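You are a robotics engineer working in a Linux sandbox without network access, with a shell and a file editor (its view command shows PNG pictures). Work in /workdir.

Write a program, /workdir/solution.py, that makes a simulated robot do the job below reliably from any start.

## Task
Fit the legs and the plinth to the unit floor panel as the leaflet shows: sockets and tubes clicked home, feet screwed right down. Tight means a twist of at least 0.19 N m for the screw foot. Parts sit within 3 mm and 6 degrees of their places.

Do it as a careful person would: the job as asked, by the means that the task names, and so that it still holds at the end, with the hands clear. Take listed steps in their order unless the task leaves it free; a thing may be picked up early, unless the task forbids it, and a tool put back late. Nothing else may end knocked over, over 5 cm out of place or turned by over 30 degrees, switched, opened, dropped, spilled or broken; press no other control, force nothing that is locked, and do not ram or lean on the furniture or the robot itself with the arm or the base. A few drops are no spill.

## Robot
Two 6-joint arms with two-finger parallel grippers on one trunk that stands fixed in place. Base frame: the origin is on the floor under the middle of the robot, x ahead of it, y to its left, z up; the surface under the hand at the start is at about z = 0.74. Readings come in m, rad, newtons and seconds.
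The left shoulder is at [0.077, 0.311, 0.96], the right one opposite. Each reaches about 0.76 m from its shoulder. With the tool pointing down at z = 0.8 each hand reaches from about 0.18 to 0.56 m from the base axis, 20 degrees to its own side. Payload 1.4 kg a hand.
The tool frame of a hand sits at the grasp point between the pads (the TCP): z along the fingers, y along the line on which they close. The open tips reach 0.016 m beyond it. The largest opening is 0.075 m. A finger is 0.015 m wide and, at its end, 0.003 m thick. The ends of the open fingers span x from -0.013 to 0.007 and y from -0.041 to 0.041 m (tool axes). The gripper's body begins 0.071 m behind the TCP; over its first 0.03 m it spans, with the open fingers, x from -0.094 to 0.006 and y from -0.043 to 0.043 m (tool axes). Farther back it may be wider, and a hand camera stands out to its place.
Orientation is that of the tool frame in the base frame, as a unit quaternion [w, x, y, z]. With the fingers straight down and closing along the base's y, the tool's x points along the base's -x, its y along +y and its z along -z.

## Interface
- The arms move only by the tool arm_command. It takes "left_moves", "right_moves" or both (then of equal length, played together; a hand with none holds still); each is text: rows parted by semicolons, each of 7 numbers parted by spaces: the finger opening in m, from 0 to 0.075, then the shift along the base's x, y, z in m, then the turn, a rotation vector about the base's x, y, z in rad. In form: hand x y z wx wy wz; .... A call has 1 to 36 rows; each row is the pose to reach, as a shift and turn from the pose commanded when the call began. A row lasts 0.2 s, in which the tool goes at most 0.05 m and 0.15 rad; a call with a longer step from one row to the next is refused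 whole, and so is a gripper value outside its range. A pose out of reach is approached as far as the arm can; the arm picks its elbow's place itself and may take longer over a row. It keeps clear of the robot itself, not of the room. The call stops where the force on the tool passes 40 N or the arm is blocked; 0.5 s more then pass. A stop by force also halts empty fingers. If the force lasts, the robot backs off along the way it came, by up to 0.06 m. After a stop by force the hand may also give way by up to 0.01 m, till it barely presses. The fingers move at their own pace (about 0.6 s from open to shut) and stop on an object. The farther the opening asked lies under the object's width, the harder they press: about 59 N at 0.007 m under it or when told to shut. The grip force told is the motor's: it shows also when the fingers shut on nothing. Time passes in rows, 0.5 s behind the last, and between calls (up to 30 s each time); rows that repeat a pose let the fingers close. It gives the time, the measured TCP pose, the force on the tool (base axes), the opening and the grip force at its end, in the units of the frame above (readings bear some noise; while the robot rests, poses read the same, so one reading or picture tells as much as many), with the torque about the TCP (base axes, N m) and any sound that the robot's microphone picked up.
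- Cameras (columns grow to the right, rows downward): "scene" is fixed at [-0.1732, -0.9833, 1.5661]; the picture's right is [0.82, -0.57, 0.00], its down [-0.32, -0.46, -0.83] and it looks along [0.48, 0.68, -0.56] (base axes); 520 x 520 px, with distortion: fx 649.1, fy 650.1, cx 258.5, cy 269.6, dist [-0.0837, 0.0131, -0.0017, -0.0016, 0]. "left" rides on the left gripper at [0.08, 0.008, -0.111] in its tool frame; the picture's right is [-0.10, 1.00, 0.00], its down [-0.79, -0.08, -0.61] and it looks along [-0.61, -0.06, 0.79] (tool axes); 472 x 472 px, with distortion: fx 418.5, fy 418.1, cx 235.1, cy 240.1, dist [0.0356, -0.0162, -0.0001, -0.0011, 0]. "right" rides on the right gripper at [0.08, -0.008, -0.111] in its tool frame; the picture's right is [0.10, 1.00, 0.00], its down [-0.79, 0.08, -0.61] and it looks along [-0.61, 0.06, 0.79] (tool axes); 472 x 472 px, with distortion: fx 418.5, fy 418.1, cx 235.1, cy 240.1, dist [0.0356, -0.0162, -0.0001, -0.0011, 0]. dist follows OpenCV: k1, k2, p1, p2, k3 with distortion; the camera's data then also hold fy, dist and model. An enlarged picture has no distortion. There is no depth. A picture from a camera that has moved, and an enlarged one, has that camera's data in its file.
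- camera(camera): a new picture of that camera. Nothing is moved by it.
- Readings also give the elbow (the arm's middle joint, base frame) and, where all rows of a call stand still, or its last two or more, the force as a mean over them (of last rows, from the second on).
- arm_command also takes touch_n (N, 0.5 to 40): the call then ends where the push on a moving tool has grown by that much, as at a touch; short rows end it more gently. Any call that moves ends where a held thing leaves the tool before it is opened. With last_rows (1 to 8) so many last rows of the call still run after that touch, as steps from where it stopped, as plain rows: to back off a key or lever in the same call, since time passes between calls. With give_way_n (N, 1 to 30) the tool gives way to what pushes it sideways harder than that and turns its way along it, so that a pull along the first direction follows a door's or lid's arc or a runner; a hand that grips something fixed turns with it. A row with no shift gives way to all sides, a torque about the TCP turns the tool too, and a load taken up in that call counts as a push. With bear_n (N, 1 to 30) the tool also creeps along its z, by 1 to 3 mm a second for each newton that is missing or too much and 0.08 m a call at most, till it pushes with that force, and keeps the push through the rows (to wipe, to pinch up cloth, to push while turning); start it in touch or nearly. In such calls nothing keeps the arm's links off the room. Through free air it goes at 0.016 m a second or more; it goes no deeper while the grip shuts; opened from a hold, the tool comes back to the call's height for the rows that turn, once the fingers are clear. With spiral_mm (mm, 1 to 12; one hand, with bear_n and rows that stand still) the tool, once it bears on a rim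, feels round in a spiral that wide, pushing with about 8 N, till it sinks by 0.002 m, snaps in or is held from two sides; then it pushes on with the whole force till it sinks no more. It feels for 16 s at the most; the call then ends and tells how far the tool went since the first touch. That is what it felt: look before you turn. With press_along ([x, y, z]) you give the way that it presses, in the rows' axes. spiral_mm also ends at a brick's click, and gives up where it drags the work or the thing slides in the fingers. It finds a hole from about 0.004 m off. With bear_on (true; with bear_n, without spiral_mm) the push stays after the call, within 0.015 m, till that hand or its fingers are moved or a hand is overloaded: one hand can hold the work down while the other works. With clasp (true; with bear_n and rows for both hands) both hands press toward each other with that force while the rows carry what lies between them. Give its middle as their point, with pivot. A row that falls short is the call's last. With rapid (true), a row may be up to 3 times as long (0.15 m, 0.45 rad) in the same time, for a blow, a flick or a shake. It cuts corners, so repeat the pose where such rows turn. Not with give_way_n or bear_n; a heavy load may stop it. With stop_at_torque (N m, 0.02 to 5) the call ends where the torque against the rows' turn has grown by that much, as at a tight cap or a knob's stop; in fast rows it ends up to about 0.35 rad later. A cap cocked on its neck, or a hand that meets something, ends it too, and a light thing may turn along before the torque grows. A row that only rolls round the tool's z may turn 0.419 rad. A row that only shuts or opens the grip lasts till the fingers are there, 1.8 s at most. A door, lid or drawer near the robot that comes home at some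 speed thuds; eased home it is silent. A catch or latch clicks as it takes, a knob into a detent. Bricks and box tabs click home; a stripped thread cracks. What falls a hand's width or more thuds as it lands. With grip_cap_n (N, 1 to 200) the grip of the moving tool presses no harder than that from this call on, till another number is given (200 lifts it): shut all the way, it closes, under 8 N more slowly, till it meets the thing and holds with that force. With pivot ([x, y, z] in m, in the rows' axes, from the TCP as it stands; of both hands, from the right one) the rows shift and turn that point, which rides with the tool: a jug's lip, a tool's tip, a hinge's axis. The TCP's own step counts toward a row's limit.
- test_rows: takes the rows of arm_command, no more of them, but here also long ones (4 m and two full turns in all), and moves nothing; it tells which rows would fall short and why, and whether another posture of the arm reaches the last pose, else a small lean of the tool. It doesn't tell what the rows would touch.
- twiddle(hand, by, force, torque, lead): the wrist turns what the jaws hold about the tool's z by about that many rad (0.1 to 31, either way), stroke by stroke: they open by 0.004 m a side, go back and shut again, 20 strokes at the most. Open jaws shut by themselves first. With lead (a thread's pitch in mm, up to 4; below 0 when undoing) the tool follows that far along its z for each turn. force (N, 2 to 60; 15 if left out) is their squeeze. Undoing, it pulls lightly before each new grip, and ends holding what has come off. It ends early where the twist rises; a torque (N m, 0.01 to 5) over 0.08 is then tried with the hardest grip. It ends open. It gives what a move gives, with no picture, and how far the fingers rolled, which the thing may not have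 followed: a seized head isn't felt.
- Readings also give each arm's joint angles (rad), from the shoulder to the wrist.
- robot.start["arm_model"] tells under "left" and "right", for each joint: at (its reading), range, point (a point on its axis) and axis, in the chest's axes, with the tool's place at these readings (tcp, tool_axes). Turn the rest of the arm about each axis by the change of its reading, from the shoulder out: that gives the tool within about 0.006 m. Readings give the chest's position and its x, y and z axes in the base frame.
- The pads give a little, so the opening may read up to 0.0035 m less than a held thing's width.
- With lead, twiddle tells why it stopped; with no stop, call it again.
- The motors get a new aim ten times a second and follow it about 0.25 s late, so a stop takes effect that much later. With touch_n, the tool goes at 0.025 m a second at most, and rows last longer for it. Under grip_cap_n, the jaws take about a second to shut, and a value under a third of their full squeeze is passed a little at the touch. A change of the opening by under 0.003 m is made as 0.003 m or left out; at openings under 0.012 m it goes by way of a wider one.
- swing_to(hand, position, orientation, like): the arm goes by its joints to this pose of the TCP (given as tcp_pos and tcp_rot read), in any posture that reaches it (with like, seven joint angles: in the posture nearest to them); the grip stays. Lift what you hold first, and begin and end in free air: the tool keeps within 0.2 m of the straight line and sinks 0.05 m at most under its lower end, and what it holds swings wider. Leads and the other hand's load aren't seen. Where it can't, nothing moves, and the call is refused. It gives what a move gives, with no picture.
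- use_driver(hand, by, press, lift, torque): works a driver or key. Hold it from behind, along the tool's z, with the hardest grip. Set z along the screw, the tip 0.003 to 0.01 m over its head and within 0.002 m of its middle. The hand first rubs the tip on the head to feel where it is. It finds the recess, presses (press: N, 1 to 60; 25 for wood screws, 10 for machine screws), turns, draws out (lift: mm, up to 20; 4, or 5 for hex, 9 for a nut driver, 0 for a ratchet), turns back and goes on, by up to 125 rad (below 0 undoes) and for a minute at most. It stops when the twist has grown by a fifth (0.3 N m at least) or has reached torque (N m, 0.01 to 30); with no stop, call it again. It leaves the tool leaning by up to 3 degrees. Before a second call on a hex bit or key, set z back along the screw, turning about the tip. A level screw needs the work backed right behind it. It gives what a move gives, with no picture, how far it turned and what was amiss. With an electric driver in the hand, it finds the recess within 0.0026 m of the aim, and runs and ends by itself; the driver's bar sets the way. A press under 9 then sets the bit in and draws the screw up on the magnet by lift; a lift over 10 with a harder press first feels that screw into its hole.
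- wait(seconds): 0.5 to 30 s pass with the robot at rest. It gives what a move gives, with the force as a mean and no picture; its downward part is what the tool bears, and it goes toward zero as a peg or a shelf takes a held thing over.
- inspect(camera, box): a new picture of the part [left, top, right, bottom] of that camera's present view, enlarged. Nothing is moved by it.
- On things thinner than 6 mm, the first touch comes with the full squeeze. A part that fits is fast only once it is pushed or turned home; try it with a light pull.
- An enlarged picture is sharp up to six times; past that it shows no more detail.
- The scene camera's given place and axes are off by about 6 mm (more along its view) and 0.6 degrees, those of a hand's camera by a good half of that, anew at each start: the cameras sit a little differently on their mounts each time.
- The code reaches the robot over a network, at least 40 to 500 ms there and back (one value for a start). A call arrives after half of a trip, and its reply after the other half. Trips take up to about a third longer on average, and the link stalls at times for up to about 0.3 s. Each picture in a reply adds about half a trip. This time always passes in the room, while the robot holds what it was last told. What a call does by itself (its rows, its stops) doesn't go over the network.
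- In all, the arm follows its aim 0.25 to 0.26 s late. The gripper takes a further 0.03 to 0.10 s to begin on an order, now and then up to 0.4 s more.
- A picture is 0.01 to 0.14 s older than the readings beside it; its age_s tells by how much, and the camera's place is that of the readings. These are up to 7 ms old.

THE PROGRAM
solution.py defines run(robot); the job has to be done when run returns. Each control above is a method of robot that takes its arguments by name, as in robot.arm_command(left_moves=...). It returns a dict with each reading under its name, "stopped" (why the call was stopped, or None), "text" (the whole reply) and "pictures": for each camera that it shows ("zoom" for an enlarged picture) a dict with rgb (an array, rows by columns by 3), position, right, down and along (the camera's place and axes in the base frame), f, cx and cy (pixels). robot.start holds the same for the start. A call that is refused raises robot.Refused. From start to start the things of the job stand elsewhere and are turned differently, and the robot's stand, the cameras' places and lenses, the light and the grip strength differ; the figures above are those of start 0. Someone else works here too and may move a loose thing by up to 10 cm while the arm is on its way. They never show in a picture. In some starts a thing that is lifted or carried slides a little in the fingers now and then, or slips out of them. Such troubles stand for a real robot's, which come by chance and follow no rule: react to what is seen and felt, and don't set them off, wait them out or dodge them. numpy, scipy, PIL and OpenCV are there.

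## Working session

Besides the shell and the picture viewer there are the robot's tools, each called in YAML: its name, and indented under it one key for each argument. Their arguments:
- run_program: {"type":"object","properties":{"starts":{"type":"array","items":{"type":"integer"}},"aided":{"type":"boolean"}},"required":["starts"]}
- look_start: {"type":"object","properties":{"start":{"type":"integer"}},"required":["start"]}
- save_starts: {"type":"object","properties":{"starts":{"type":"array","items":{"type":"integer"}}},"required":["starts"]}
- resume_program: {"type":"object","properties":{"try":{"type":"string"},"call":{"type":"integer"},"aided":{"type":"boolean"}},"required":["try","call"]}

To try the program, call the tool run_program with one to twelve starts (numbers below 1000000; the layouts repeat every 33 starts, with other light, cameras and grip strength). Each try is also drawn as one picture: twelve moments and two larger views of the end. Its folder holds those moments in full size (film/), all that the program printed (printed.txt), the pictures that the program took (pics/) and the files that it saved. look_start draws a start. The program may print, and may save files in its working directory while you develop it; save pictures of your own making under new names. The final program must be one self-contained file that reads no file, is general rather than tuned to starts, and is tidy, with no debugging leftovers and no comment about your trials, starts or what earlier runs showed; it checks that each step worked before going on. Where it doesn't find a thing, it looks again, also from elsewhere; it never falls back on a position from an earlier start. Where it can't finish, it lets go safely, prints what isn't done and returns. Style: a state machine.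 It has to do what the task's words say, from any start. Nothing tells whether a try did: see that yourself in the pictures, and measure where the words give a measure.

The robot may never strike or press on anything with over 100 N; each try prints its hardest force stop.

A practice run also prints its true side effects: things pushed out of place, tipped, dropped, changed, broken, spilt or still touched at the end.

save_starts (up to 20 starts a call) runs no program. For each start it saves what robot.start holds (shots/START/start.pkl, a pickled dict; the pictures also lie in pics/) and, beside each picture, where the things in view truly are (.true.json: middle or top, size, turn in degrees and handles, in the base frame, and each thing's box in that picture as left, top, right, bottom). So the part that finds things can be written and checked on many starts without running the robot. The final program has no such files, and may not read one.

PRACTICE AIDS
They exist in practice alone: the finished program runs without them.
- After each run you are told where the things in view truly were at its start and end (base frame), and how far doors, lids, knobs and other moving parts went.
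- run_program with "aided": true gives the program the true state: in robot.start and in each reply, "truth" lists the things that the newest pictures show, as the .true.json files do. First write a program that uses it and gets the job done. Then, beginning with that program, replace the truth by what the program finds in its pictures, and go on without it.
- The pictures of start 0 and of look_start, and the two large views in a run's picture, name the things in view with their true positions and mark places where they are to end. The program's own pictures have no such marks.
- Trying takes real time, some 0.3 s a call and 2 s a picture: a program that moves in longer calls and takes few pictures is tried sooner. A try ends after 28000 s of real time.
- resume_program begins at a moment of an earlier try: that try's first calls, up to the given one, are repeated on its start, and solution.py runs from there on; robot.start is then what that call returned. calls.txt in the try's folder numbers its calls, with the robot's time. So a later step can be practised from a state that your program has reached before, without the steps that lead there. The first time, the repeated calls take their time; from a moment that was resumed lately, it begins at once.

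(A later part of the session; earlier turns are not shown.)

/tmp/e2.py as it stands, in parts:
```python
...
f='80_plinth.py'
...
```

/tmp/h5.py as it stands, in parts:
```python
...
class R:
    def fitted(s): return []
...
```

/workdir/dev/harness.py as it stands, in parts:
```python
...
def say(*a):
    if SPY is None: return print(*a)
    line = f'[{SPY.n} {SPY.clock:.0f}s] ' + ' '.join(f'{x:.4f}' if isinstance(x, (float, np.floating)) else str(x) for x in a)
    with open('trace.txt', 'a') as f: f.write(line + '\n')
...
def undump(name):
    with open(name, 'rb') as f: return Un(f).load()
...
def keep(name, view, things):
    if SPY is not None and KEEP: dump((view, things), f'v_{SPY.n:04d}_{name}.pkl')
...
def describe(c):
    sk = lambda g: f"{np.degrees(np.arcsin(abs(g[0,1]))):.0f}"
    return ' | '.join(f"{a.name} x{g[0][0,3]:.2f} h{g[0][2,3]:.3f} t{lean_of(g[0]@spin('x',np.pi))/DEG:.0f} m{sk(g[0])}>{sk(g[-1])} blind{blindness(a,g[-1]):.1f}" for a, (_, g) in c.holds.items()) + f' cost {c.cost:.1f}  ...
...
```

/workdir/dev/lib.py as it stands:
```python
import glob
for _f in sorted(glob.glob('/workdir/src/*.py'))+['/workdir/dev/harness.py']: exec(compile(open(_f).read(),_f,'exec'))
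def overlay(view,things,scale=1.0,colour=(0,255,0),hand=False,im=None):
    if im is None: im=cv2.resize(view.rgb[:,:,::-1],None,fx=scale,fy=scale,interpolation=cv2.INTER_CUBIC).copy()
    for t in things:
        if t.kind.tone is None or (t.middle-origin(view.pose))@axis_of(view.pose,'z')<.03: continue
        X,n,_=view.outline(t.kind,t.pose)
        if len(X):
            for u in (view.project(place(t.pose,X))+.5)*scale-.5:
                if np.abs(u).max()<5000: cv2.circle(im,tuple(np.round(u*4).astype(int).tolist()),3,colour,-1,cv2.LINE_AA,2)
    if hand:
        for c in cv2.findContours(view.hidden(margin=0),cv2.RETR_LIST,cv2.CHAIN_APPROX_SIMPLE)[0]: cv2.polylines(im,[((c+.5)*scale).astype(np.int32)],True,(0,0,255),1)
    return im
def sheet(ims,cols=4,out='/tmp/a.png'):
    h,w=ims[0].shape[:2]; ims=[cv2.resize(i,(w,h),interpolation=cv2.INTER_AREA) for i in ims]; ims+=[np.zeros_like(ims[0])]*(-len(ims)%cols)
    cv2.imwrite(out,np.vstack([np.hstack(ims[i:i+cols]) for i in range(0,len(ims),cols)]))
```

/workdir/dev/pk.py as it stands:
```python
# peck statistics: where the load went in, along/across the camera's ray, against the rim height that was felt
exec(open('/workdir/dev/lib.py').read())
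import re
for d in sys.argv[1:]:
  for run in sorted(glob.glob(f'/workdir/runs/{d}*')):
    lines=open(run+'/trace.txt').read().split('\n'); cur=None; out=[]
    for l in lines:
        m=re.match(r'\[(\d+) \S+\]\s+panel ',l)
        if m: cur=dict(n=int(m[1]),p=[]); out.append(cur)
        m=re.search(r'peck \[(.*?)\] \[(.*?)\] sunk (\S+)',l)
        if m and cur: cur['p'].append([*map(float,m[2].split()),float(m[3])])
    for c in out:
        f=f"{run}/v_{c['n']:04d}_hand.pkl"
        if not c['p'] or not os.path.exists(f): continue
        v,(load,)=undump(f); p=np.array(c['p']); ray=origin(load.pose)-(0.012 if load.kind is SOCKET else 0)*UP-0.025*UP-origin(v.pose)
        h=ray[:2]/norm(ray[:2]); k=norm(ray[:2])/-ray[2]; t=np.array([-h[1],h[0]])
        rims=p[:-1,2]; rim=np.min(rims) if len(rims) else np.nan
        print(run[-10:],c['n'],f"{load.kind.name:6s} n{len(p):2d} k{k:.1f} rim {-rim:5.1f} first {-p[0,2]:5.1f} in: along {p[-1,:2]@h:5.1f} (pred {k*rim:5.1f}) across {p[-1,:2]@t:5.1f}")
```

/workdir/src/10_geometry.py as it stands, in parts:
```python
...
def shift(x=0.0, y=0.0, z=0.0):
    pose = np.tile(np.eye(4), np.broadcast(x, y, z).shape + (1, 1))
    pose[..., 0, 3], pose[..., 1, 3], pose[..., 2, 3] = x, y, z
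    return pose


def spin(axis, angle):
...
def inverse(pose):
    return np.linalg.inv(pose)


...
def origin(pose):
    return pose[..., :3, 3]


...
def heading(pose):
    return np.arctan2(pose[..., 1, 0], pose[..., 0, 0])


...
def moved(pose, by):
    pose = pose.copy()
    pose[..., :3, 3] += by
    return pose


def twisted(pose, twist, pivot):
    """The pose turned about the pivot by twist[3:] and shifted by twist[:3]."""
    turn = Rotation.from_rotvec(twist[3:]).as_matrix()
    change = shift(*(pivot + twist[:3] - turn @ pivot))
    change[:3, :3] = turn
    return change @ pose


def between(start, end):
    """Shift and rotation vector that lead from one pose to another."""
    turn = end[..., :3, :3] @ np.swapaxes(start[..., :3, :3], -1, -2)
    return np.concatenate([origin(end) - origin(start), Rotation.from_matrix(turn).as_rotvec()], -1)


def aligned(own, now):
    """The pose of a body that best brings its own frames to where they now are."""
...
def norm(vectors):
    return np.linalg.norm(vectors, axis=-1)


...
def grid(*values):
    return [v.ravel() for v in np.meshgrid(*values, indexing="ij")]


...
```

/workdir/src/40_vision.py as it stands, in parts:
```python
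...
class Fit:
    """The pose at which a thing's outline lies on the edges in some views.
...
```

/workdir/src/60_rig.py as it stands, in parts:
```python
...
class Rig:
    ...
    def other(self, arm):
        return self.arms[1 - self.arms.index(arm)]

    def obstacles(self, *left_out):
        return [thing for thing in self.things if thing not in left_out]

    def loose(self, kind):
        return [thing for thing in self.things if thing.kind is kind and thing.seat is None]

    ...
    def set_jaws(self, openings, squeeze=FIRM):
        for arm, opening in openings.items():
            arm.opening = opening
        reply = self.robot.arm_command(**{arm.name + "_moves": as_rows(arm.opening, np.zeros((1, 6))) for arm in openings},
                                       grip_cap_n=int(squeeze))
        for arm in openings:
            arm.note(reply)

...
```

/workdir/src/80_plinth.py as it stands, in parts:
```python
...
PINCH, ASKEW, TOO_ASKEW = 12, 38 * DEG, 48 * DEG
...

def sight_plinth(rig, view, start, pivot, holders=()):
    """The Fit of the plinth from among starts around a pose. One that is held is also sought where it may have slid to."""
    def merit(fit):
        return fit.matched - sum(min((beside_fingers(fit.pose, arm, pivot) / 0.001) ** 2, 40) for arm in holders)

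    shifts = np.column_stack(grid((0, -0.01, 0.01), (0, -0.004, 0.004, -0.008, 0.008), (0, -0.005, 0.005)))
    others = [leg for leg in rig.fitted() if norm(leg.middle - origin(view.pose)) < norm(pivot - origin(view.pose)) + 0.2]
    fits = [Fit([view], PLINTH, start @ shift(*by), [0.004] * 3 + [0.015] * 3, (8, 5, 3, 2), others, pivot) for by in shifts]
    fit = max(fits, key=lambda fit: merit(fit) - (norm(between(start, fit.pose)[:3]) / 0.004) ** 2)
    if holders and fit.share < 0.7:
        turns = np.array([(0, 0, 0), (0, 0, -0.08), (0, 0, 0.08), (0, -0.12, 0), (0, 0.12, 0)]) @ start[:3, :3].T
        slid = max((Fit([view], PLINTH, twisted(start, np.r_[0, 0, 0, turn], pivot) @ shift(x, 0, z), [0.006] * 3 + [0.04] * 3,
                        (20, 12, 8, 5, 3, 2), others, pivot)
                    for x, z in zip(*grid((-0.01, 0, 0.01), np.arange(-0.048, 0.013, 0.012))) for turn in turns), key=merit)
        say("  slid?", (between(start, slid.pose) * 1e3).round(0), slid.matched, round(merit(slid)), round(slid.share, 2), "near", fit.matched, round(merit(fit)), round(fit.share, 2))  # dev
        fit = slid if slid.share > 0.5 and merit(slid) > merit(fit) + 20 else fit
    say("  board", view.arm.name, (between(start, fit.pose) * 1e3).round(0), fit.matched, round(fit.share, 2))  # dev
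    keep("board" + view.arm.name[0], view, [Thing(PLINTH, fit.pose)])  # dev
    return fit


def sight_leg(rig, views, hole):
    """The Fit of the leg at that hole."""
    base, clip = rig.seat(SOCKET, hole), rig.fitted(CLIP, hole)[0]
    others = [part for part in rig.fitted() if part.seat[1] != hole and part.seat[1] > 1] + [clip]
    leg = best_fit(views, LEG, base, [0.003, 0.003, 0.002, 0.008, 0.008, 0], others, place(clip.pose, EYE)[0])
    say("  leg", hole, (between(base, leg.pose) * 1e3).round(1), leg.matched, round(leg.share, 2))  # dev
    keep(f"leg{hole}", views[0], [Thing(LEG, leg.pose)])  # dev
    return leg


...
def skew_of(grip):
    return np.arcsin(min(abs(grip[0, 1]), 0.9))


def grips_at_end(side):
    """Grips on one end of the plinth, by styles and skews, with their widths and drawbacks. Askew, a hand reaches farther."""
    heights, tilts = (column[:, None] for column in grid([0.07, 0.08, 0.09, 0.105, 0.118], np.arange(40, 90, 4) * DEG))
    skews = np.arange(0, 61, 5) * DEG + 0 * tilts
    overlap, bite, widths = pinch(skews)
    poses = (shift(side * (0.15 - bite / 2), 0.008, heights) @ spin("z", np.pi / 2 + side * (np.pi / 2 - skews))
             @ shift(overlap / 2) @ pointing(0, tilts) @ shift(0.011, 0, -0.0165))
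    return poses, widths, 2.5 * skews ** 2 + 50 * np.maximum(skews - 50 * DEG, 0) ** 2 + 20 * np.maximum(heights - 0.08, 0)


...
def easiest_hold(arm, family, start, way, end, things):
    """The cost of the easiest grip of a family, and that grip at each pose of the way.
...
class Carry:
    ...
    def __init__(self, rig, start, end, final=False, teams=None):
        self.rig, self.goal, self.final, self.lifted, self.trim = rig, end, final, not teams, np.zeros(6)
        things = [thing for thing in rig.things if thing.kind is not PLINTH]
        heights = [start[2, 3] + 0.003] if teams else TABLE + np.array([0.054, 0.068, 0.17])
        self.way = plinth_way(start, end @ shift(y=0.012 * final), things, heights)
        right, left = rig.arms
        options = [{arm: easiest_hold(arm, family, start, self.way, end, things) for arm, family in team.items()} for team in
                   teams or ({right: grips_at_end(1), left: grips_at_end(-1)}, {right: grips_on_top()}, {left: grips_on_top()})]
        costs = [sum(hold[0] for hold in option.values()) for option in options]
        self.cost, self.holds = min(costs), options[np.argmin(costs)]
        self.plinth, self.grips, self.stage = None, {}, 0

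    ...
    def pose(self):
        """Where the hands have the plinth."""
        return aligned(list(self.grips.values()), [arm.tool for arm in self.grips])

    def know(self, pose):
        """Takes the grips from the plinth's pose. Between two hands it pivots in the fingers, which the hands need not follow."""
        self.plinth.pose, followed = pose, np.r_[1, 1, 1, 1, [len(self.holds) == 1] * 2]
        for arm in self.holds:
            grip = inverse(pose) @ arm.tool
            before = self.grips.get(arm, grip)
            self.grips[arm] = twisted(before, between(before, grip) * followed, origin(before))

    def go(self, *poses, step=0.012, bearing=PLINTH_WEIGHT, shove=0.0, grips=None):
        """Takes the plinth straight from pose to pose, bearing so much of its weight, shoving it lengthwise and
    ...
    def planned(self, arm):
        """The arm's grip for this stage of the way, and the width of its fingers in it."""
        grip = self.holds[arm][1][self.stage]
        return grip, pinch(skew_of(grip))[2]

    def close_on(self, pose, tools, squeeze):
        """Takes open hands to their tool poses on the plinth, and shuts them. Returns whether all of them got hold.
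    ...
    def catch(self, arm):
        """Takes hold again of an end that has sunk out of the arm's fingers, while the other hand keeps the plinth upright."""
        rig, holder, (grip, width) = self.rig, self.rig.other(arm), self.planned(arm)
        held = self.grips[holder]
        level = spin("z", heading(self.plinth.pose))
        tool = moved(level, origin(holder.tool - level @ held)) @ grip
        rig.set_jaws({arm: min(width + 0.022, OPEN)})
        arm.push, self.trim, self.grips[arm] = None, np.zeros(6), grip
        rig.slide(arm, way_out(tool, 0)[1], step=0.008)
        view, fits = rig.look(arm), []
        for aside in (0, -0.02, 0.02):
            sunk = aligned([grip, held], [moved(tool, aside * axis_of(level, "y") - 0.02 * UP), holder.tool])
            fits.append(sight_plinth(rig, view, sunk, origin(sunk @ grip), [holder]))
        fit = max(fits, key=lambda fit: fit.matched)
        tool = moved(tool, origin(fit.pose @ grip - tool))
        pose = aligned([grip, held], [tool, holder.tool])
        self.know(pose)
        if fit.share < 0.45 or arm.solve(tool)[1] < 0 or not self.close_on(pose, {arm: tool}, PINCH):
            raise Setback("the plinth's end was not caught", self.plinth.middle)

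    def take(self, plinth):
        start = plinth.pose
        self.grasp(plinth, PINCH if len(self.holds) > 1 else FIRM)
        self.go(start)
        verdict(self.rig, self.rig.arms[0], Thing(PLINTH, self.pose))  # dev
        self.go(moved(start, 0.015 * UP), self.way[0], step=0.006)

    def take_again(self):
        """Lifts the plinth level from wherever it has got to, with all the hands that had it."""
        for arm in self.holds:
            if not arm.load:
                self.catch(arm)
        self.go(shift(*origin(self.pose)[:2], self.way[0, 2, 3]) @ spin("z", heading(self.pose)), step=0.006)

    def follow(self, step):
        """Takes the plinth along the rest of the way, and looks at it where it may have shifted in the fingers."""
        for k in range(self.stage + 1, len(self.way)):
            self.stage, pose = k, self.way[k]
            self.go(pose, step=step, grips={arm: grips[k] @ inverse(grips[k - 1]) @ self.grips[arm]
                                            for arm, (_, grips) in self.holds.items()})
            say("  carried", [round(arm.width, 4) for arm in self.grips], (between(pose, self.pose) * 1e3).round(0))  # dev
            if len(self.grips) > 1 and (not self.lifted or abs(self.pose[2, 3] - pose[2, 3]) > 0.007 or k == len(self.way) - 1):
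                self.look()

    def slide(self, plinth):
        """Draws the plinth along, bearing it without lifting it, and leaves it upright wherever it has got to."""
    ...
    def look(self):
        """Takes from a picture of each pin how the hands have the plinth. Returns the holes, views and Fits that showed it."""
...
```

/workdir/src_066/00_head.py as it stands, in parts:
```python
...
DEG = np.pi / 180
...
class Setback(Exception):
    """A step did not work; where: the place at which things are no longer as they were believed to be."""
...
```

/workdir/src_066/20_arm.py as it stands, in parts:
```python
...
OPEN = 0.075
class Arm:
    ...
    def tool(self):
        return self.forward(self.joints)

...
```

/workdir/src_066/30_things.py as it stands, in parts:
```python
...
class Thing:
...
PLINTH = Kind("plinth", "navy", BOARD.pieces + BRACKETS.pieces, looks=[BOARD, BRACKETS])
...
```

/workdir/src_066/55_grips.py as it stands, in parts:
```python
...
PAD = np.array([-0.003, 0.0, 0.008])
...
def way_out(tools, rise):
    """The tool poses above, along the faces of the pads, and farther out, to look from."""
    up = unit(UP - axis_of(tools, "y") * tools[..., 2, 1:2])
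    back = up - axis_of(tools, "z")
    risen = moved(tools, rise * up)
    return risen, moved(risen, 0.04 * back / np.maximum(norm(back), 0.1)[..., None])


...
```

```bash
cd /workdir && for s in 100 101 102 104 105 108 110; do echo "== $s"; sed -n '/CARRY/,$p' runs/067_start$s/trace.txt | grep "CARRY\|INJECT\|TRUE\|SETBACK\|RESULT\|GRIPS\|clasped\|!" | cut -c1-150 | head -22; done; cat /tmp/pk.py
```

```text
== 100
[119 220s] CARRY right x0.14 h0.077 t64 m40>30 blind0.2 | left x-0.15 h0.069 t60 m15>15 blind0.0 cost 7.3 z0.79 final
[129 245s]   clasped [(0.0425, array([ -4.,  14.,   1.,  16., -11.,  38.])), (0.022, array([  5.,  -4.,   0.,   9., -28.,   2.]))]
[132 248s]   TRUE short navy plinth [ 6.2 -1.8 -0.2] yaw 8 tilt 2 panel [0.5, -0.102] -92.0000
[137 257s] INJECT right slide 4 8
[140 262s]   TRUE short navy plinth [ 17.   -2.1 -34.7] yaw 6 tilt 11 panel [0.5, -0.102] -92.0000
[141 264s] SETBACK carry_plinth a part slipped out of the right hand 
[147 281s]   clasped [(0.0277, array([  8.,  -7.,   6., 166., -17.,  -3.]))]
[153 290s] RESULT hang_plinth
[159 297s]   TRUE short navy plinth [-0.8 12.7 28. ] yaw 0 tilt 1 panel [0.5, -0.102] -92.0000
[160 297s]   TRUE short navy plinth [2.2 0.7 3.4] yaw 0 tilt 1 panel [0.5, -0.102] -92.0000
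[168 307s]   TRUE short navy plinth [0.8 2.1 2.8] yaw 0 tilt 2 panel [0.5, -0.102] -92.0000
[168 307s] GRIPS [(0.0227, array([ 0.153, -0.   ,  0.08 ]), 30), (0.0209, array([-0.142,  0.006,  0.079]), 15)]
== 101
[118 235s] CARRY right x0.15 h0.079 t60 m30>30 blind0.2 | left x-0.15 h0.085 t72 m25>25 blind0.2 cost 6.7 z0.79 final
[130 266s]   clasped [(0.0284, array([  4.,  -0.,  -3.,   0., -11.,  -4.])), (0.0263, array([-2., -1., -3., -4., 11.,  1.]))]
[132 267s]   TRUE short navy plinth [ 2.3 -4.6 -0.2] yaw -1 tilt 1 panel [0.495, 0.05] -90.0000
[136 277s] INJECT left slide 3 7
[139 281s]   TRUE short navy plinth [ -3.2   4.8 -32.7] yaw 0 tilt 12 panel [0.495, 0.05] -90.0000
[140 283s] SETBACK carry_plinth a part slipped out of the left hand 
[149 306s]   clasped [(0.0265, array([  -1.,    7.,   19., -181.,   30.,  -20.]))]
[155 314s] RESULT hang_plinth
[161 323s]   TRUE short navy plinth [-1.  12.6 28. ] yaw 0 tilt 0 panel [0.495, 0.05] -90.0000
[162 323s]   TRUE short navy plinth [1.  1.3 2. ] yaw 0 tilt 0 panel [0.495, 0.05] -90.0000
[172 338s]   TRUE short navy plinth [1.8 1.1 1.6] yaw 0 tilt 1 panel [0.495, 0.05] -90.0000
[172 338s] GRIPS [(0.0227, array([0.154, 0.   , 0.081]), 31), (0.0258, array([-0.139,  0.006,  0.094]), 25)]
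== 102
[119 228s] CARRY right x0.14 h0.100 t72 m50>50 blind0.5 | left x-0.15 h0.071 t52 m5>5 blind0.0 cost 8.0 z0.75 rest
[130 283s]   clasped [(0.0503, array([ 2.,  3.,  1.,  2., -0., -3.])), (0.0167, array([ -3.,  -1.,  -1.,  -4.,   8., -12.]))]
[160 338s] CARRY right x0.15 h0.076 t68 m25>25 blind0.2 | left x-0.15 h0.074 t44 m5>5 blind0.0 cost 3.9 z0.79 final
[172 368s]   clasped [(0.0246, array([ 1.,  1.,  3.,  3., -8.,  1.])), (0.0176, array([ 0., -0., -1.,  0., -2.,  4.]))]
[174 369s]   TRUE short navy plinth [-2.2  0.8  1.2] yaw 14 tilt 0 panel [0.424, -0.099] -93.0000
[178 377s] INJECT right loss 3 7
[182 382s]   TRUE short navy plinth [-13.   -0.7 -51.2] yaw 8 tilt 11 panel [0.424, -0.099] -93.0000
[183 384s] SETBACK carry_plinth a part slipped out of the right hand 
[192 403s]   clasped [(0.0267, array([  8., -10.,  19., 172.,  13., -28.]))]
[198 410s] RESULT hang_plinth
[204 416s]   TRUE short navy plinth [ 2.4 11.9 27. ] yaw 0 tilt 1 panel [0.424, -0.099] -93.0000
[205 416s]   TRUE short navy plinth [1.9 0.6 1.6] yaw 0 tilt 1 panel [0.424, -0.099] -93.0000
[216 432s]   TRUE short navy plinth [0.8 1.8 2.8] yaw 0 tilt 1 panel [0.424, -0.099] -93.0000
[216 432s] GRIPS [(0.0246, array([0.147, 0.004, 0.08 ]), 25), (0.0176, array([-0.145,  0.008,  0.08 ]), 5)]
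== 104
[119 221s] CARRY right x0.15 h0.070 t56 m20>20 blind0.2 | left x-0.15 h0.069 t60 m5>5 blind0.0 cost 3.3 z0.79 final
[131 250s]   clasped [(0.0226, array([  1.,  -1.,   4.,  -5., -10.,   5.])), (0.0174, array([ 1., -1.,  2., -2.,  4.,  1.]))]
[133 251s]   TRUE short navy plinth [ 1.1  0.5 -1. ] yaw 5 tilt 0 panel [0.403, -0.154] -90.0000
[135 255s] INJECT right slide 1 5
[138 258s]   TRUE short navy plinth [ -1.4  -0.2 -20.5] yaw 4 tilt 6 panel [0.403, -0.154] -90.0000
[144 264s] RESULT hang_plinth
[150 273s]   TRUE short navy plinth [-3.9 12.6 26. ] yaw 0 tilt 1 panel [0.403, -0.154] -91.0000
[151 273s]   TRUE short navy plinth [-2.5  0.4  1.6] yaw 0 tilt 1 panel [0.403, -0.154] -91.0000
[161 288s]   TRUE short navy plinth [-1.8  2.1  1.6] yaw 0 tilt 1 panel [0.403, -0.154] -91.0000
[161 288s] GRIPS [(0.0226, array([0.146, 0.005, 0.115]), 20), (0.0174, array([-0.145,  0.008,  0.072]), 5)]
== 105
[118 216s] CARRY right x0.15 h0.069 t60 m10>10 blind0.0 | left x-0.15 h0.079 t60 m30>30 blind0.2 cost 5.0 z0.79 final
[131 246s]   clasped [(0.0197, array([-1.,  0., -3., -2.,  4., -4.])), (0.0269, array([-3.,  0.,  3.,  6., -1., -6.]))]
[133 248s]   TRUE short navy plinth [0.7 1.7 0.5] yaw -6 tilt 1 panel [0.456, 0.017] -90.0000
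[135 253s] INJECT left slide 1 6
[138 255s]   TRUE short navy plinth [ -2.8  -3.1 -17.4] yaw -6 tilt 6 panel [0.456, 0.017] -90.0000
[145 263s] RESULT hang_plinth
[152 274s]   TRUE short navy plinth [ 2.  13.6 25. ] yaw 0 tilt 1 panel [0.456, 0.017] -90.0000
[153 274s]   TRUE short navy plinth [-0.5  0.9  1.7] yaw 0 tilt 1 panel [0.456, 0.017] -90.0000
[163 286s]   TRUE short navy plinth [0.3 0.3 1.4] yaw -1 tilt 0 panel [0.456, 0.017] -90.0000
[163 286s] GRIPS [(0.0197, array([0.144, 0.005, 0.069]), 10), (0.0303, array([-0.136,  0.004,  0.117]), 30)]
== 108
[118 218s] CARRY right x0.15 h0.074 t44 m10>10 blind0.0 | left x-0.15 h0.076 t68 m25>25 blind0.2 cost 3.6 z0.79 final
[130 248s]   clasped [(0.0192, array([-0., -1.,  0., -4.,  4., -7.])), (0.0253, array([-2.,  0., -0., -6., 11., -2.]))]
[132 249s]   TRUE short navy plinth [2.3 0.7 1.2] yaw -10 tilt 0 panel [0.458, -0.145] -89.0000
[137 258s] INJECT right slide 4 5
[140 260s]   TRUE short navy plinth [  7.1  -4.  -23.1] yaw 1 tilt 7 panel [0.458, -0.145] -89.0000
[143 262s] RESULT hang_plinth
[149 270s]   TRUE short navy plinth [-0.  16.7 28. ] yaw -1 tilt 3 panel [0.458, -0.145] -89.0000
[154 275s]   TRUE short navy plinth [ 0.9 12.7 29. ] yaw 0 tilt 1 panel [0.458, -0.145] -89.0000
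[155 275s]   TRUE short navy plinth [0.9 0.6 2.4] yaw 0 tilt 1 panel [0.458, -0.145] -89.0000
[161 288s]   TRUE short navy plinth [1.7 0.1 2. ] yaw -1 tilt 1 panel [0.458, -0.145] -89.0000
[161 288s] GRIPS [(0.0202, array([0.133, 0.006, 0.123]), 10), (0.0243, array([-0.143,  0.004,  0.077]), 25)]
== 110
[118 240s] CARRY right x0.15 h0.067 t64 m25>25 blind0.2 | left x-0.15 h0.067 t64 m15>15 blind0.0 cost 4.0 z0.79 final
[130 272s]   clasped [(0.0243, array([-1., -0., -8., -4., 12., -5.])), (0.0217, array([  1.,  -0.,   4.,  -3., -14.,  -5.]))]
[132 274s]   TRUE short navy plinth [5.3 2.6 1.6] yaw 1 tilt 1 panel [0.407, -0.161] -91.0000
[140 290s] INJECT right loss 7 8
[144 296s]   TRUE short navy plinth [  1.6   4.  -40.7] yaw 2 tilt 8 panel [0.407, -0.161] -91.0000
[145 298s] SETBACK carry_plinth a part slipped out of the right hand 
[151 314s]   clasped [(0.0247, array([  1.,  -2., -10.,  97.,  -4.,  33.]))]
[152 317s] RESULT hang_plinth
[157 321s]   TRUE short navy plinth [ 4.1 13.7 27. ] yaw -1 tilt 2 panel [0.407, -0.161] -91.0000
[162 327s]   TRUE short navy plinth [ 0.1 12.7 30. ] yaw 0 tilt 0 panel [0.407, -0.161] -91.0000
[163 327s]   TRUE short navy plinth [-0.5  0.4  1.5] yaw 0 tilt 0 panel [0.407, -0.161] -91.0000
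[171 339s]   TRUE short navy plinth [-0.6  0.9  2.6] yaw 0 tilt 1 panel [0.407, -0.161] -91.0000
[171 339s] GRIPS [(0.0243, array([0.147, 0.003, 0.064]), 25), (0.0201, array([-0.146,  0.005,  0.076]), 15)]
import sys,glob,json,cv2,numpy as np
d,out,cols,S=sys.argv[1],sys.argv[2],int(sys.argv[3]),int(sys.argv[4]); want=set(sys.argv[5:])
fs=sorted(glob.glob(f'/workdir/runs/{d}/pics/*_zoom.png'),key=lambda f:int(f.split('/')[-1].split('_')[0]))
calls=[l.split() for l in open(f'/workdir/runs/{d}/calls.txt') if 'inspect' in l]
ims=[]
for f,c in zip(fs,calls):
    if c[0] in want:
        im=cv2.resize(cv2.imread(f),(S,S),interpolation=cv2.INTER_AREA); p=json.load(open(f[:-3]+'json'))['position']
        im=(255*(im/255.)**0.6).astype(np.uint8)[:int(S*0.72)]
        cv2.putText(im,f'{c[0]} {p[0]:.3f},{p[1]:.3f},{p[2]:.3f}',(2,12),0,0.42,(0,0,255),1); ims.append(im)
ims+=[np.zeros_like(ims[0])]*(-len(ims)%cols)
cv2.imwrite(out,np.vstack([np.hstack(ims[i:i+cols]) for i in range(0,len(ims),cols)]))
```

```bash
cd /workdir && ls runs/067_start106 runs/067_start106/pics | tail -32; cat dev/lib.py; sed -n 1,102p src/10_geometry.py | grep -A14 "def aligned\|def twisted\|def between\|def way_out"; grep -A8 "def way_out" src/*.py
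```

```text
123_zoom.json
123_zoom.png
125_zoom.json
125_zoom.png
127_zoom.json
127_zoom.png
130_zoom.json
130_zoom.png
132_zoom.json
132_zoom.png
134_zoom.json
134_zoom.png
137_zoom.json
137_zoom.png
139_zoom.json
139_zoom.png
141_zoom.json
141_zoom.png
144_zoom.json
144_zoom.png
147_zoom.json
147_zoom.png
150_zoom.json
150_zoom.png
157_zoom.json
157_zoom.png
164_zoom.json
164_zoom.png
168_zoom.json
168_zoom.png
172_zoom.json
172_zoom.png
import glob
for _f in sorted(glob.glob('/workdir/src/*.py'))+['/workdir/dev/harness.py']: exec(compile(open(_f).read(),_f,'exec'))
def overlay(view,things,scale=1.0,colour=(0,255,0),hand=False,im=None):
    if im is None: im=cv2.resize(view.rgb[:,:,::-1],None,fx=scale,fy=scale,interpolation=cv2.INTER_CUBIC).copy()
    for t in things:
        if t.kind.tone is None or (t.middle-origin(view.pose))@axis_of(view.pose,'z')<.03: continue
        X,n,_=view.outline(t.kind,t.pose)
        if len(X):
            for u in (view.project(place(t.pose,X))+.5)*scale-.5:
                if np.abs(u).max()<5000: cv2.circle(im,tuple(np.round(u*4).astype(int).tolist()),3,colour,-1,cv2.LINE_AA,2)
    if hand:
        for c in cv2.findContours(view.hidden(margin=0),cv2.RETR_LIST,cv2.CHAIN_APPROX_SIMPLE)[0]: cv2.polylines(im,[((c+.5)*scale).astype(np.int32)],True,(0,0,255),1)
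    return im
def sheet(ims,cols=4,out='/tmp/a.png'):
    h,w=ims[0].shape[:2]; ims=[cv2.resize(i,(w,h),interpolation=cv2.INTER_AREA) for i in ims]; ims+=[np.zeros_like(ims[0])]*(-len(ims)%cols)
    cv2.imwrite(out,np.vstack([np.hstack(ims[i:i+cols]) for i in range(0,len(ims),cols)]))
def twisted(pose, twist, pivot):
    """The pose turned about the pivot by twist[3:] and shifted by twist[:3]."""
    turn = Rotation.from_rotvec(twist[3:]).as_matrix()
    change = shift(*(pivot + twist[:3] - turn @ pivot))
    change[:3, :3] = turn
    return change @ pose


def between(start, end):
    """Shift and rotation vector that lead from one pose to another."""
    turn = end[..., :3, :3] @ np.swapaxes(start[..., :3, :3], -1, -2)
    return np.concatenate([origin(end) - origin(start), Rotation.from_matrix(turn).as_rotvec()], -1)


def aligned(own, now):
    """The pose of a body that best brings its own frames to where they now are."""
    marks = 0.03 * np.vstack([np.eye(3), -np.eye(3)])
    own, now = (place(np.array(frames), marks).reshape(-1, 3) for frames in (own, now))
    pose = shift(*now.mean(0))
    pose[:3, :3] = Rotation.align_vectors(now - now.mean(0), own - own.mean(0))[0].as_matrix()
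    return pose @ shift(*-own.mean(0))


def blend(start, end, shares):
    """Poses at these shares of the straight way from start to end."""
    twist = between(start, end)
    return np.array([twisted(start, twist * share, origin(start)) for share in shares])


src/55_grips.py:def way_out(tools, rise):
src/55_grips.py-    """The tool poses above, along the faces of the pads, and farther out, to look from."""
src/55_grips.py-    up = unit(UP - axis_of(tools, "y") * tools[..., 2, 1:2])
src/55_grips.py-    back = up - axis_of(tools, "z")
src/55_grips.py-    risen = moved(tools, rise * up)
src/55_grips.py-    return risen, moved(risen, 0.04 * back / np.maximum(norm(back), 0.1)[..., None])
src/55_grips.py-
src/55_grips.py-
src/55_grips.py-def effort(arm, tools, rise, things, openings, fussy=1.0, spare=1.0):
```

```bash
cd /workdir && export OMP_NUM_THREADS=1; grep -n "class Fit" -A48 src/40_vision.py; grep -n "def best_fit" -A10 src/*.py; cat > /tmp/c1.py <<'E'
exec(open('/workdir/dev/lib.py').read())
import time
ims=[]
for s in (100,101,102,103,106,107,109,110):
    ck=sorted(glob.glob(f'/workdir/runs/067_start{s}/ck_*recover*'))[0]; job,n=undump(ck); rig=job.rig; c=job.carry
    arm=[a for a in rig.arms if not a.load][0]; holder=rig.other(arm)
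    vf=[f for f in sorted(glob.glob(f'/workdir/runs/067_start{s}/v_*board*')) if int(f.split('v_')[1][:4])>n][0]
    view,_=undump(vf); grip,_=c.planned(arm); held=c.grips[holder]
    level=spin('z',heading(c.plinth.pose)); level=moved(level,origin(holder.tool-level@held)); hinge=origin(holder.tool@shift(*PAD))
    t=time.time()
    starts=[twisted(level,np.r_[0,0,0,level[:3,:3]@(0,np.sign(grip[0,3])*sink,swing)],hinge) for sink,swing in zip(*grid(np.arange(0,17,4)*DEG,np.arange(-18,19,3)*DEG))]
    fits=[Fit([view],PLINTH,st,[0.006]*3+[0.04]*3,(20,12,8,5,3,2),[],origin(st@grip)) for st in starts]
    fits.sort(key=lambda f:-f.matched)
    print(s,round(time.time()-t,1),[(f.matched,round(f.share,2),(between(level@grip,f.pose@grip)*1e3).round().tolist(),round(norm(origin(f.pose@held-holder.tool))*1e3)) for f in fits[:2]])
    ims.append(overlay(view,[Thing(PLINTH,fits[0].pose)],400/view.rgb.shape[0]))
sheet(ims,4)
E
python3 /tmp/c1.py
```

```text
183:class Fit:
184-    """The pose at which a thing's outline lies on the edges in some views.
185-
186-    spread: how far the start pose may be off, as shifts along and turns about the base's axes at the pivot.
187-    share: how much of the outline in sight lies on edges. doubt: the covariance of the pivot's place.
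188-    """
189-
190-    def __init__(self, views, kind, start, spread, reaches=(12, 6, 3, 2), others=(), pivot=None):
191-        pivot = Thing(kind, start).middle if pivot is None else pivot
192-        spread, twist = np.array(spread, float), np.zeros(6)
193-        masks = [view.hidden(others) for view in views]
194-        self.pose, self.matched, self.share, self.information = start, 0, 0.0, np.zeros((6, 6))
195-        for reach in reaches:
196-            slopes, misses, shown = [np.zeros((0, 6))], [np.zeros(0)], 0
197-            for view, mask in zip(views, masks):
198-                points, normals, tones = view.outline(kind, self.pose)
199-                if len(points):
200-                    points = place(self.pose, points)
201-                    offsets, found, visible = view.edges(view.project(points), normals, tones, reach, mask)
202-                    slopes.append(self.slopes(view, points, normals, pivot + twist[:3])[found])
203-                    misses.append(offsets[found])
204-                    shown += visible.sum()
205-            slopes, misses, step = np.vstack(slopes) * spread, np.concatenate(misses), np.zeros(6)
206-            scale = 0.3 + reach / 6
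207-            for _ in range(4):
208-                weights = 0.25 / (scale ** 2 + (misses - slopes @ step) ** 2)
209-                normal = slopes.T @ (slopes * weights[:, None])
210-                step = np.linalg.solve(normal + np.eye(6), slopes.T @ (weights * misses) - twist / (spread + 1e-12))
211-            self.pose = twisted(self.pose, step * spread, pivot + twist[:3])
212-            twist += step * spread
213-            self.matched = int(np.sum(np.abs(misses - slopes @ step) < 1.2))
214-            self.share, self.shown = self.matched / max(shown, 20), shown
215-            self.information = normal / (np.outer(spread, spread) + 1e-24)
216-            self.doubt = (np.linalg.inv(normal + np.eye(6)) * np.outer(spread, spread))[:3, :3]
217-
218-    @staticmethod
219-    def slopes(view, points, normals, pivot):
220-        """How far the points move along their normals in the picture, for each part of a twist."""
221-        seen = (points - origin(view.pose)) @ view.pose[:3, :3]
222-        push = np.c_[normals, -np.sum(normals * seen[:, :2], 1) / seen[:, 2]] * view.focal / seen[:, 2:]
223-        push = push @ view.pose[:3, :3].T
224-        return np.c_[push, np.cross(points - pivot, push)]
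225-
226-
227-def best_fit(views, kind, start, spread, others=(), pivot=None):
228-    """A Fit from close by, unless one from farther off explains clearly more of the pictures."""
229-    near = Fit(views, kind, start, spread, (8, 4, 2, 2), others, pivot)
230-    far = [Fit(views, kind, start, 2.5 * np.array(spread), reaches + (16, 10, 6, 3, 2), others, pivot)
231-           for reaches in ((24,), (48, 36, 24))]
src/40_vision.py:227:def best_fit(views, kind, start, spread, others=(), pivot=None):
src/40_vision.py-228-    """A Fit from close by, unless one from farther off explains clearly more of the pictures."""
src/40_vision.py-229-    near = Fit(views, kind, start, spread, (8, 4, 2, 2), others, pivot)
src/40_vision.py-230-    far = [Fit(views, kind, start, 2.5 * np.array(spread), reaches + (16, 10, 6, 3, 2), others, pivot)
src/40_vision.py-231-           for reaches in ((24,), (48, 36, 24))]
src/40_vision.py-232-    return max([near] + far, key=lambda fit: fit.matched + 10 * (fit is near))
src/40_vision.py-233-
src/40_vision.py-234-
src/40_vision.py-235-class Map:
src/40_vision.py-236-    """A raster at some height over the table, onto which views are laid as if all they show lay at that height."""
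src/40_vision.py-237-
100 0.6 [(87, np.float64(0.72), [5.0, -6.0, -57.0, 188.0, 40.0, 57.0], 14), (86, np.float64(0.71), [7.0, -4.0, -57.0, 190.0, 44.0, 62.0], 13)]
101 0.6 [(70, np.float64(0.66), [7.0, -5.0, -47.0, -174.0, 99.0, -12.0], 7), (68, np.float64(0.69), [6.0, -5.0, -54.0, -200.0, 99.0, -7.0], 8)]
102 0.6 [(78, np.float64(0.6), [2.0, 5.0, -55.0, 185.0, 40.0, 26.0], 5), (75, np.float64(0.59), [2.0, 5.0, -55.0, 189.0, 43.0, 27.0], 5)]
103 0.6 [(83, np.float64(0.88), [12.0, -2.0, -49.0, -152.0, 69.0, -69.0], 8), (81, np.float64(0.83), [17.0, -4.0, -56.0, -179.0, 77.0, -89.0], 7)]
106 0.7 [(125, np.float64(0.74), [52.0, -3.0, -55.0, 200.0, 50.0, 172.0], 13), (123, np.float64(0.73), [52.0, -4.0, -55.0, 200.0, 48.0, 171.0], 13)]
107 0.6 [(92, np.float64(0.81), [50.0, -6.0, -59.0, -192.0, 37.0, -186.0], 5), (92, np.float64(0.81), [49.0, -5.0, -58.0, -193.0, 34.0, -182.0], 6)]
109 0.6 [(68, np.float64(0.68), [11.0, -3.0, -44.0, -141.0, 35.0, -39.0], 3), (57, np.float64(0.58), [-2.0, -3.0, -39.0, -124.0, 37.0, 12.0], 4)]
110 0.7 [(114, np.float64(0.69), [7.0, -8.0, -43.0, 131.0, 37.0, 35.0], 12), (81, np.float64(0.49), [10.0, -2.0, -46.0, 144.0, 40.0, 46.0], 7)]
```

View /tmp/a.png

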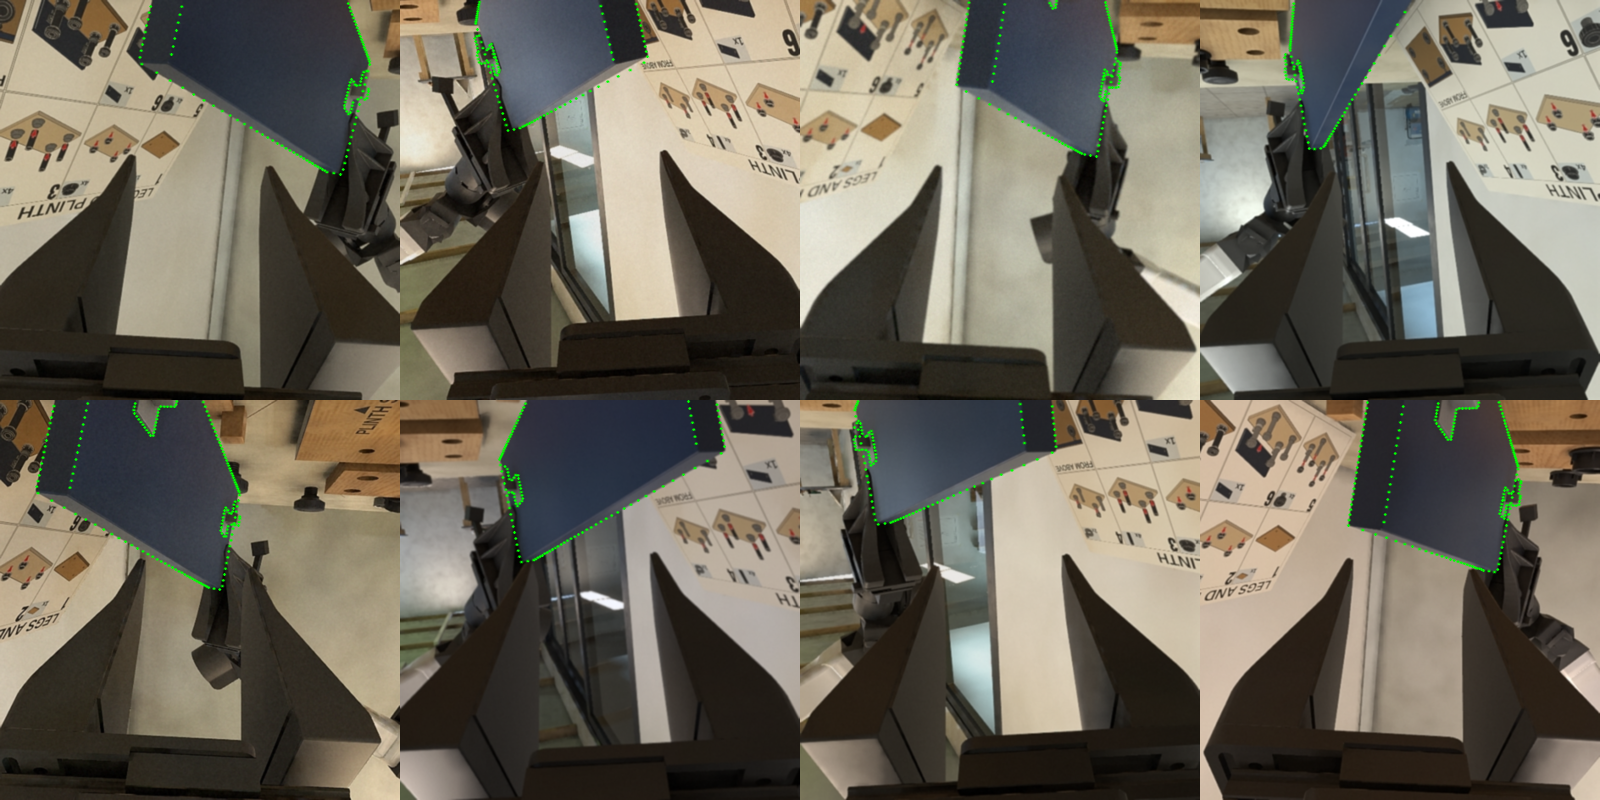

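```bash
cd /workdir && cat dev/ed.py && grep -n "^PAD" src/*.py && cp -r src src_067 && python3 - <<'E'
f='/workdir/src/80_plinth.py'; t=open(f).read()
def sub(a,b):
    global t
    assert t.count(a)==1,(t.count(a),a); t=t.replace(a,b)
def cut(a,b,new):
    global t
    i=t.index(a); j=t.index(b,i); t=t[:i]+new+t[j:]
sub('''def sight_plinth(rig, view, start, pivot, holders=()):''','''def legs_before(rig, view, point):
    """The parts of the legs that may hide what lies around the point."""
    return [part for part in rig.fitted() if norm(part.middle - origin(view.pose)) < norm(point - origin(view.pose)) + 0.2]


def sight_plinth(rig, view, start, pivot, holders=()):''')
sub('''    others = [leg for leg in rig.fitted() if norm(leg.middle - origin(view.pose)) < norm(pivot - origin(view.pose)) + 0.2]
''','''    others = legs_before(rig, view, pivot)
''')
sub('''def sight_leg(rig, views, hole):''','''def sight_sunk_end(rig, view, level, hinge, grip):
    """The Fit of a plinth whose end at that grip has sunk and swung about a hinge from a level pose."""
    sinks, swings = grid(np.arange(0, 17, 4) * DEG * np.sign(grip[0, 3]), np.arange(-18, 19, 3) * DEG)
    starts = [twisted(level, np.r_[0, 0, 0, level[:3, :3] @ (0, sink, swing)], hinge) for sink, swing in zip(sinks, swings)]
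    others = legs_before(rig, view, origin(level @ grip))
    return max((Fit([view], PLINTH, start, [0.006] * 3 + [0.04] * 3, (20, 12, 8, 5, 3, 2), others, origin(start @ grip))
                for start in starts), key=lambda fit: fit.matched)


def sight_leg(rig, views, hole):''')
sub('''def grips_at_end(side):''','''def with_pads_at(tool, other):
    """The tool pose, shifted so that its pads lie where those of the other do."""
    return moved(tool, origin((other - tool) @ shift(*PAD)))


def grips_at_end(side):''')
sub('''        things = [thing for thing in rig.things if thing.kind is not PLINTH]
        heights''','''        things = rig.obstacles(*rig.loose(PLINTH))
        heights''')
cut('''        rig, holder, (grip, width) = self.rig, self.rig.other(arm), self.planned(arm)''','''    def take(self, plinth):''','''        rig, holder, grip = self.rig, self.rig.other(arm), self.planned(arm)[0]
        held, level = self.grips[holder], spin("z", heading(self.plinth.pose))
        level = with_pads_at(level @ held, holder.tool) @ inverse(held)
        arm.push, self.trim, tool = None, np.zeros(6), level @ grip
        rig.set_jaws({arm: min(self.planned(arm)[1] + 0.022, OPEN)})
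        for _ in range(2):
            rig.slide(arm, way_out(tool, 0)[1], step=0.008)
            fit = sight_sunk_end(rig, rig.look(arm), level, origin(holder.tool), grip)
            upright = with_pads_at(spin("z", heading(fit.pose)) @ grip, fit.pose @ grip) @ inverse(grip)
            cost, grips = easiest_hold(arm, grips_at_end(np.sign(grip[0, 3])), upright, self.way[self.stage:], self.goal,
                                       rig.obstacles(self.plinth))
            say("  sunk", (between(level @ grip, fit.pose @ grip) * 1e3).round(0), fit.matched, round(fit.share, 2), round(cost, 1))  # dev
            keep("sunk", rig.latest[arm.name], [Thing(PLINTH, fit.pose)])  # dev
            if fit.share < 0.45 or cost == np.inf:
                raise Setback("the plinth's end cannot be caught", self.plinth.middle)
            self.holds[arm][1][self.stage:] = grips
            grip, width = self.planned(arm)
            arm.opening, tool = min(width + 0.022, OPEN), with_pads_at(upright @ grip, fit.pose @ grip)
        pose = aligned([grip, held], [fit.pose @ grip, with_pads_at(fit.pose @ held, holder.tool)])
        self.grips.update({arm: inverse(pose) @ tool, holder: inverse(pose) @ holder.tool})
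        if not self.close_on(pose, {arm: tool}, PINCH):
            raise Setback("the plinth's end was missed", self.plinth.middle)

''')
cut('''        for arm in self.holds:
            if not arm.load:
                self.catch(arm)''','''    def follow(self, step):''','''        grips = dict(self.grips)
        for arm in self.holds:
            if not arm.load:
                self.catch(arm)
                grips[arm] = self.planned(arm)[0]
        self.go(shift(*origin(self.pose)[:2], self.way[0, 2, 3]) @ spin("z", heading(self.pose)), step=0.004,
                grips={arm: with_pads_at(grip, self.grips[arm]) for arm, grip in grips.items()})

''')
open(f,'w').write(t)
E
export OMP_NUM_THREADS=1; cat > /tmp/c2.py <<'E'
exec(open('/workdir/dev/lib.py').read())
import time
for s in map(int,sys.argv[1:]):
    ck=sorted(glob.glob(f'/workdir/runs/067_start{s}/ck_*recover*'))[0]; job,n=undump(ck); rig=job.rig; c=job.carry
    vf=[f for f in sorted(glob.glob(f'/workdir/runs/067_start{s}/v_*board*')) if int(f.split('v_')[1][:4])>n][0]
    view,_=undump(vf); rig.look=lambda arm:view
    def move(paths,*a,**k):
        for arm,p in paths.items():
            b=arm.tool; arm.joints=np.atleast_2d(p)[-1]; print('    mv',arm.name,len(np.atleast_2d(p)),(between(b,arm.tool)*1e3).round()) if len(paths)>1 else 0
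    def jaws(o,s=0):
        for arm,w in o.items(): arm.opening=w; arm.width=w or c.planned(arm)[1]
    rig.move=move; rig.set_jaws=jaws; t=time.time(); print(s)
    try: c.take_again(); print('  ok',[round(skew_of(g)/DEG) for g in c.grips.values()],describe(c),round(time.time()-t),flush=True)
    except Setback as e: print('  ',e,flush=True)
E
(timeout 60 python3 /tmp/c2.py 100 101 102 103 > /tmp/o1 2>&1 & timeout 60 python3 /tmp/c2.py 106 107 109 110 > /tmp/o2 2>&1; wait); cat /tmp/o1 /tmp/o2 | cut -c1-170
```

```text
def sub(f,a,b):
    f='/workdir/src/'+f if '/' not in f else f
    s=open(f).read(); assert s.count(a)==1,(f,s.count(a),a); open(f,'w').write(s.replace(a,b))
def cut(f,a,b,new):
    f='/workdir/src/'+f if '/' not in f else f
    s=open(f).read(); i=s.index(a); j=s.index(b,i) if b else len(s); open(f,'w').write(s[:i]+new+s[j:])
src/55_grips.py:3:PAD = np.array([-0.003, 0.0, 0.008])
100
Traceback (most recent call last):
  File "/tmp/c2.py", line 13, in <module>
    try: c.take_again(); print('  ok',[round(skew_of(g)/DEG) for g in c.grips.values()],describe(c),round(time.time()-t),flush=True)
         ~~~~~~~~~~~~^^
  File "/workdir/src/80_plinth.py", line 429, in take_again
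    self.catch(arm)
    ~~~~~~~~~~^^^^^
  File "/workdir/src/80_plinth.py", line 400, in catch
    rig.slide(arm, way_out(tool, 0)[1], step=0.008)
    ~~~~~~~~~^^^^^^^^^^^^^^^^^^^^^^^^^^^^^^^^^^^^^^
  File "/workdir/src/60_rig.py", line 55, in slide
    return self.move({arm: arm.solve(path)[0]}, hold)
           ~~~~~~~~~^^^^^^^^^^^^^^^^^^^^^^^^^^^^^^^^^
  File "/tmp/c2.py", line 9, in move
    b=arm.tool; arm.joints=np.atleast_2d(p)[-1]; print('    mv',arm.name,len(np.atleast_2d(p)),(between(b,arm.tool)*1e3).round()) if len(paths)>1 else 0
                ^^^^^^^^^^
AttributeError: property 'joints' of 'Arm' object has no setter
106
Traceback (most recent call last):
  File "/tmp/c2.py", line 13, in <module>
    try: c.take_again(); print('  ok',[round(skew_of(g)/DEG) for g in c.grips.values()],describe(c),round(time.time()-t),flush=True)
         ~~~~~~~~~~~~^^
  File "/workdir/src/80_plinth.py", line 429, in take_again
    self.catch(arm)
    ~~~~~~~~~~^^^^^
  File "/workdir/src/80_plinth.py", line 400, in catch
    rig.slide(arm, way_out(tool, 0)[1], step=0.008)
    ~~~~~~~~~^^^^^^^^^^^^^^^^^^^^^^^^^^^^^^^^^^^^^^
  File "/workdir/src/60_rig.py", line 55, in slide
    return self.move({arm: arm.solve(path)[0]}, hold)
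           ~~~~~~~~~^^^^^^^^^^^^^^^^^^^^^^^^^^^^^^^^^
  File "/tmp/c2.py", line 9, in move
    b=arm.tool; arm.joints=np.atleast_2d(p)[-1]; print('    mv',arm.name,len(np.atleast_2d(p)),(between(b,arm.tool)*1e3).round()) if len(paths)>1 else 0
                ^^^^^^^^^^
AttributeError: property 'joints' of 'Arm' object has no setter
```

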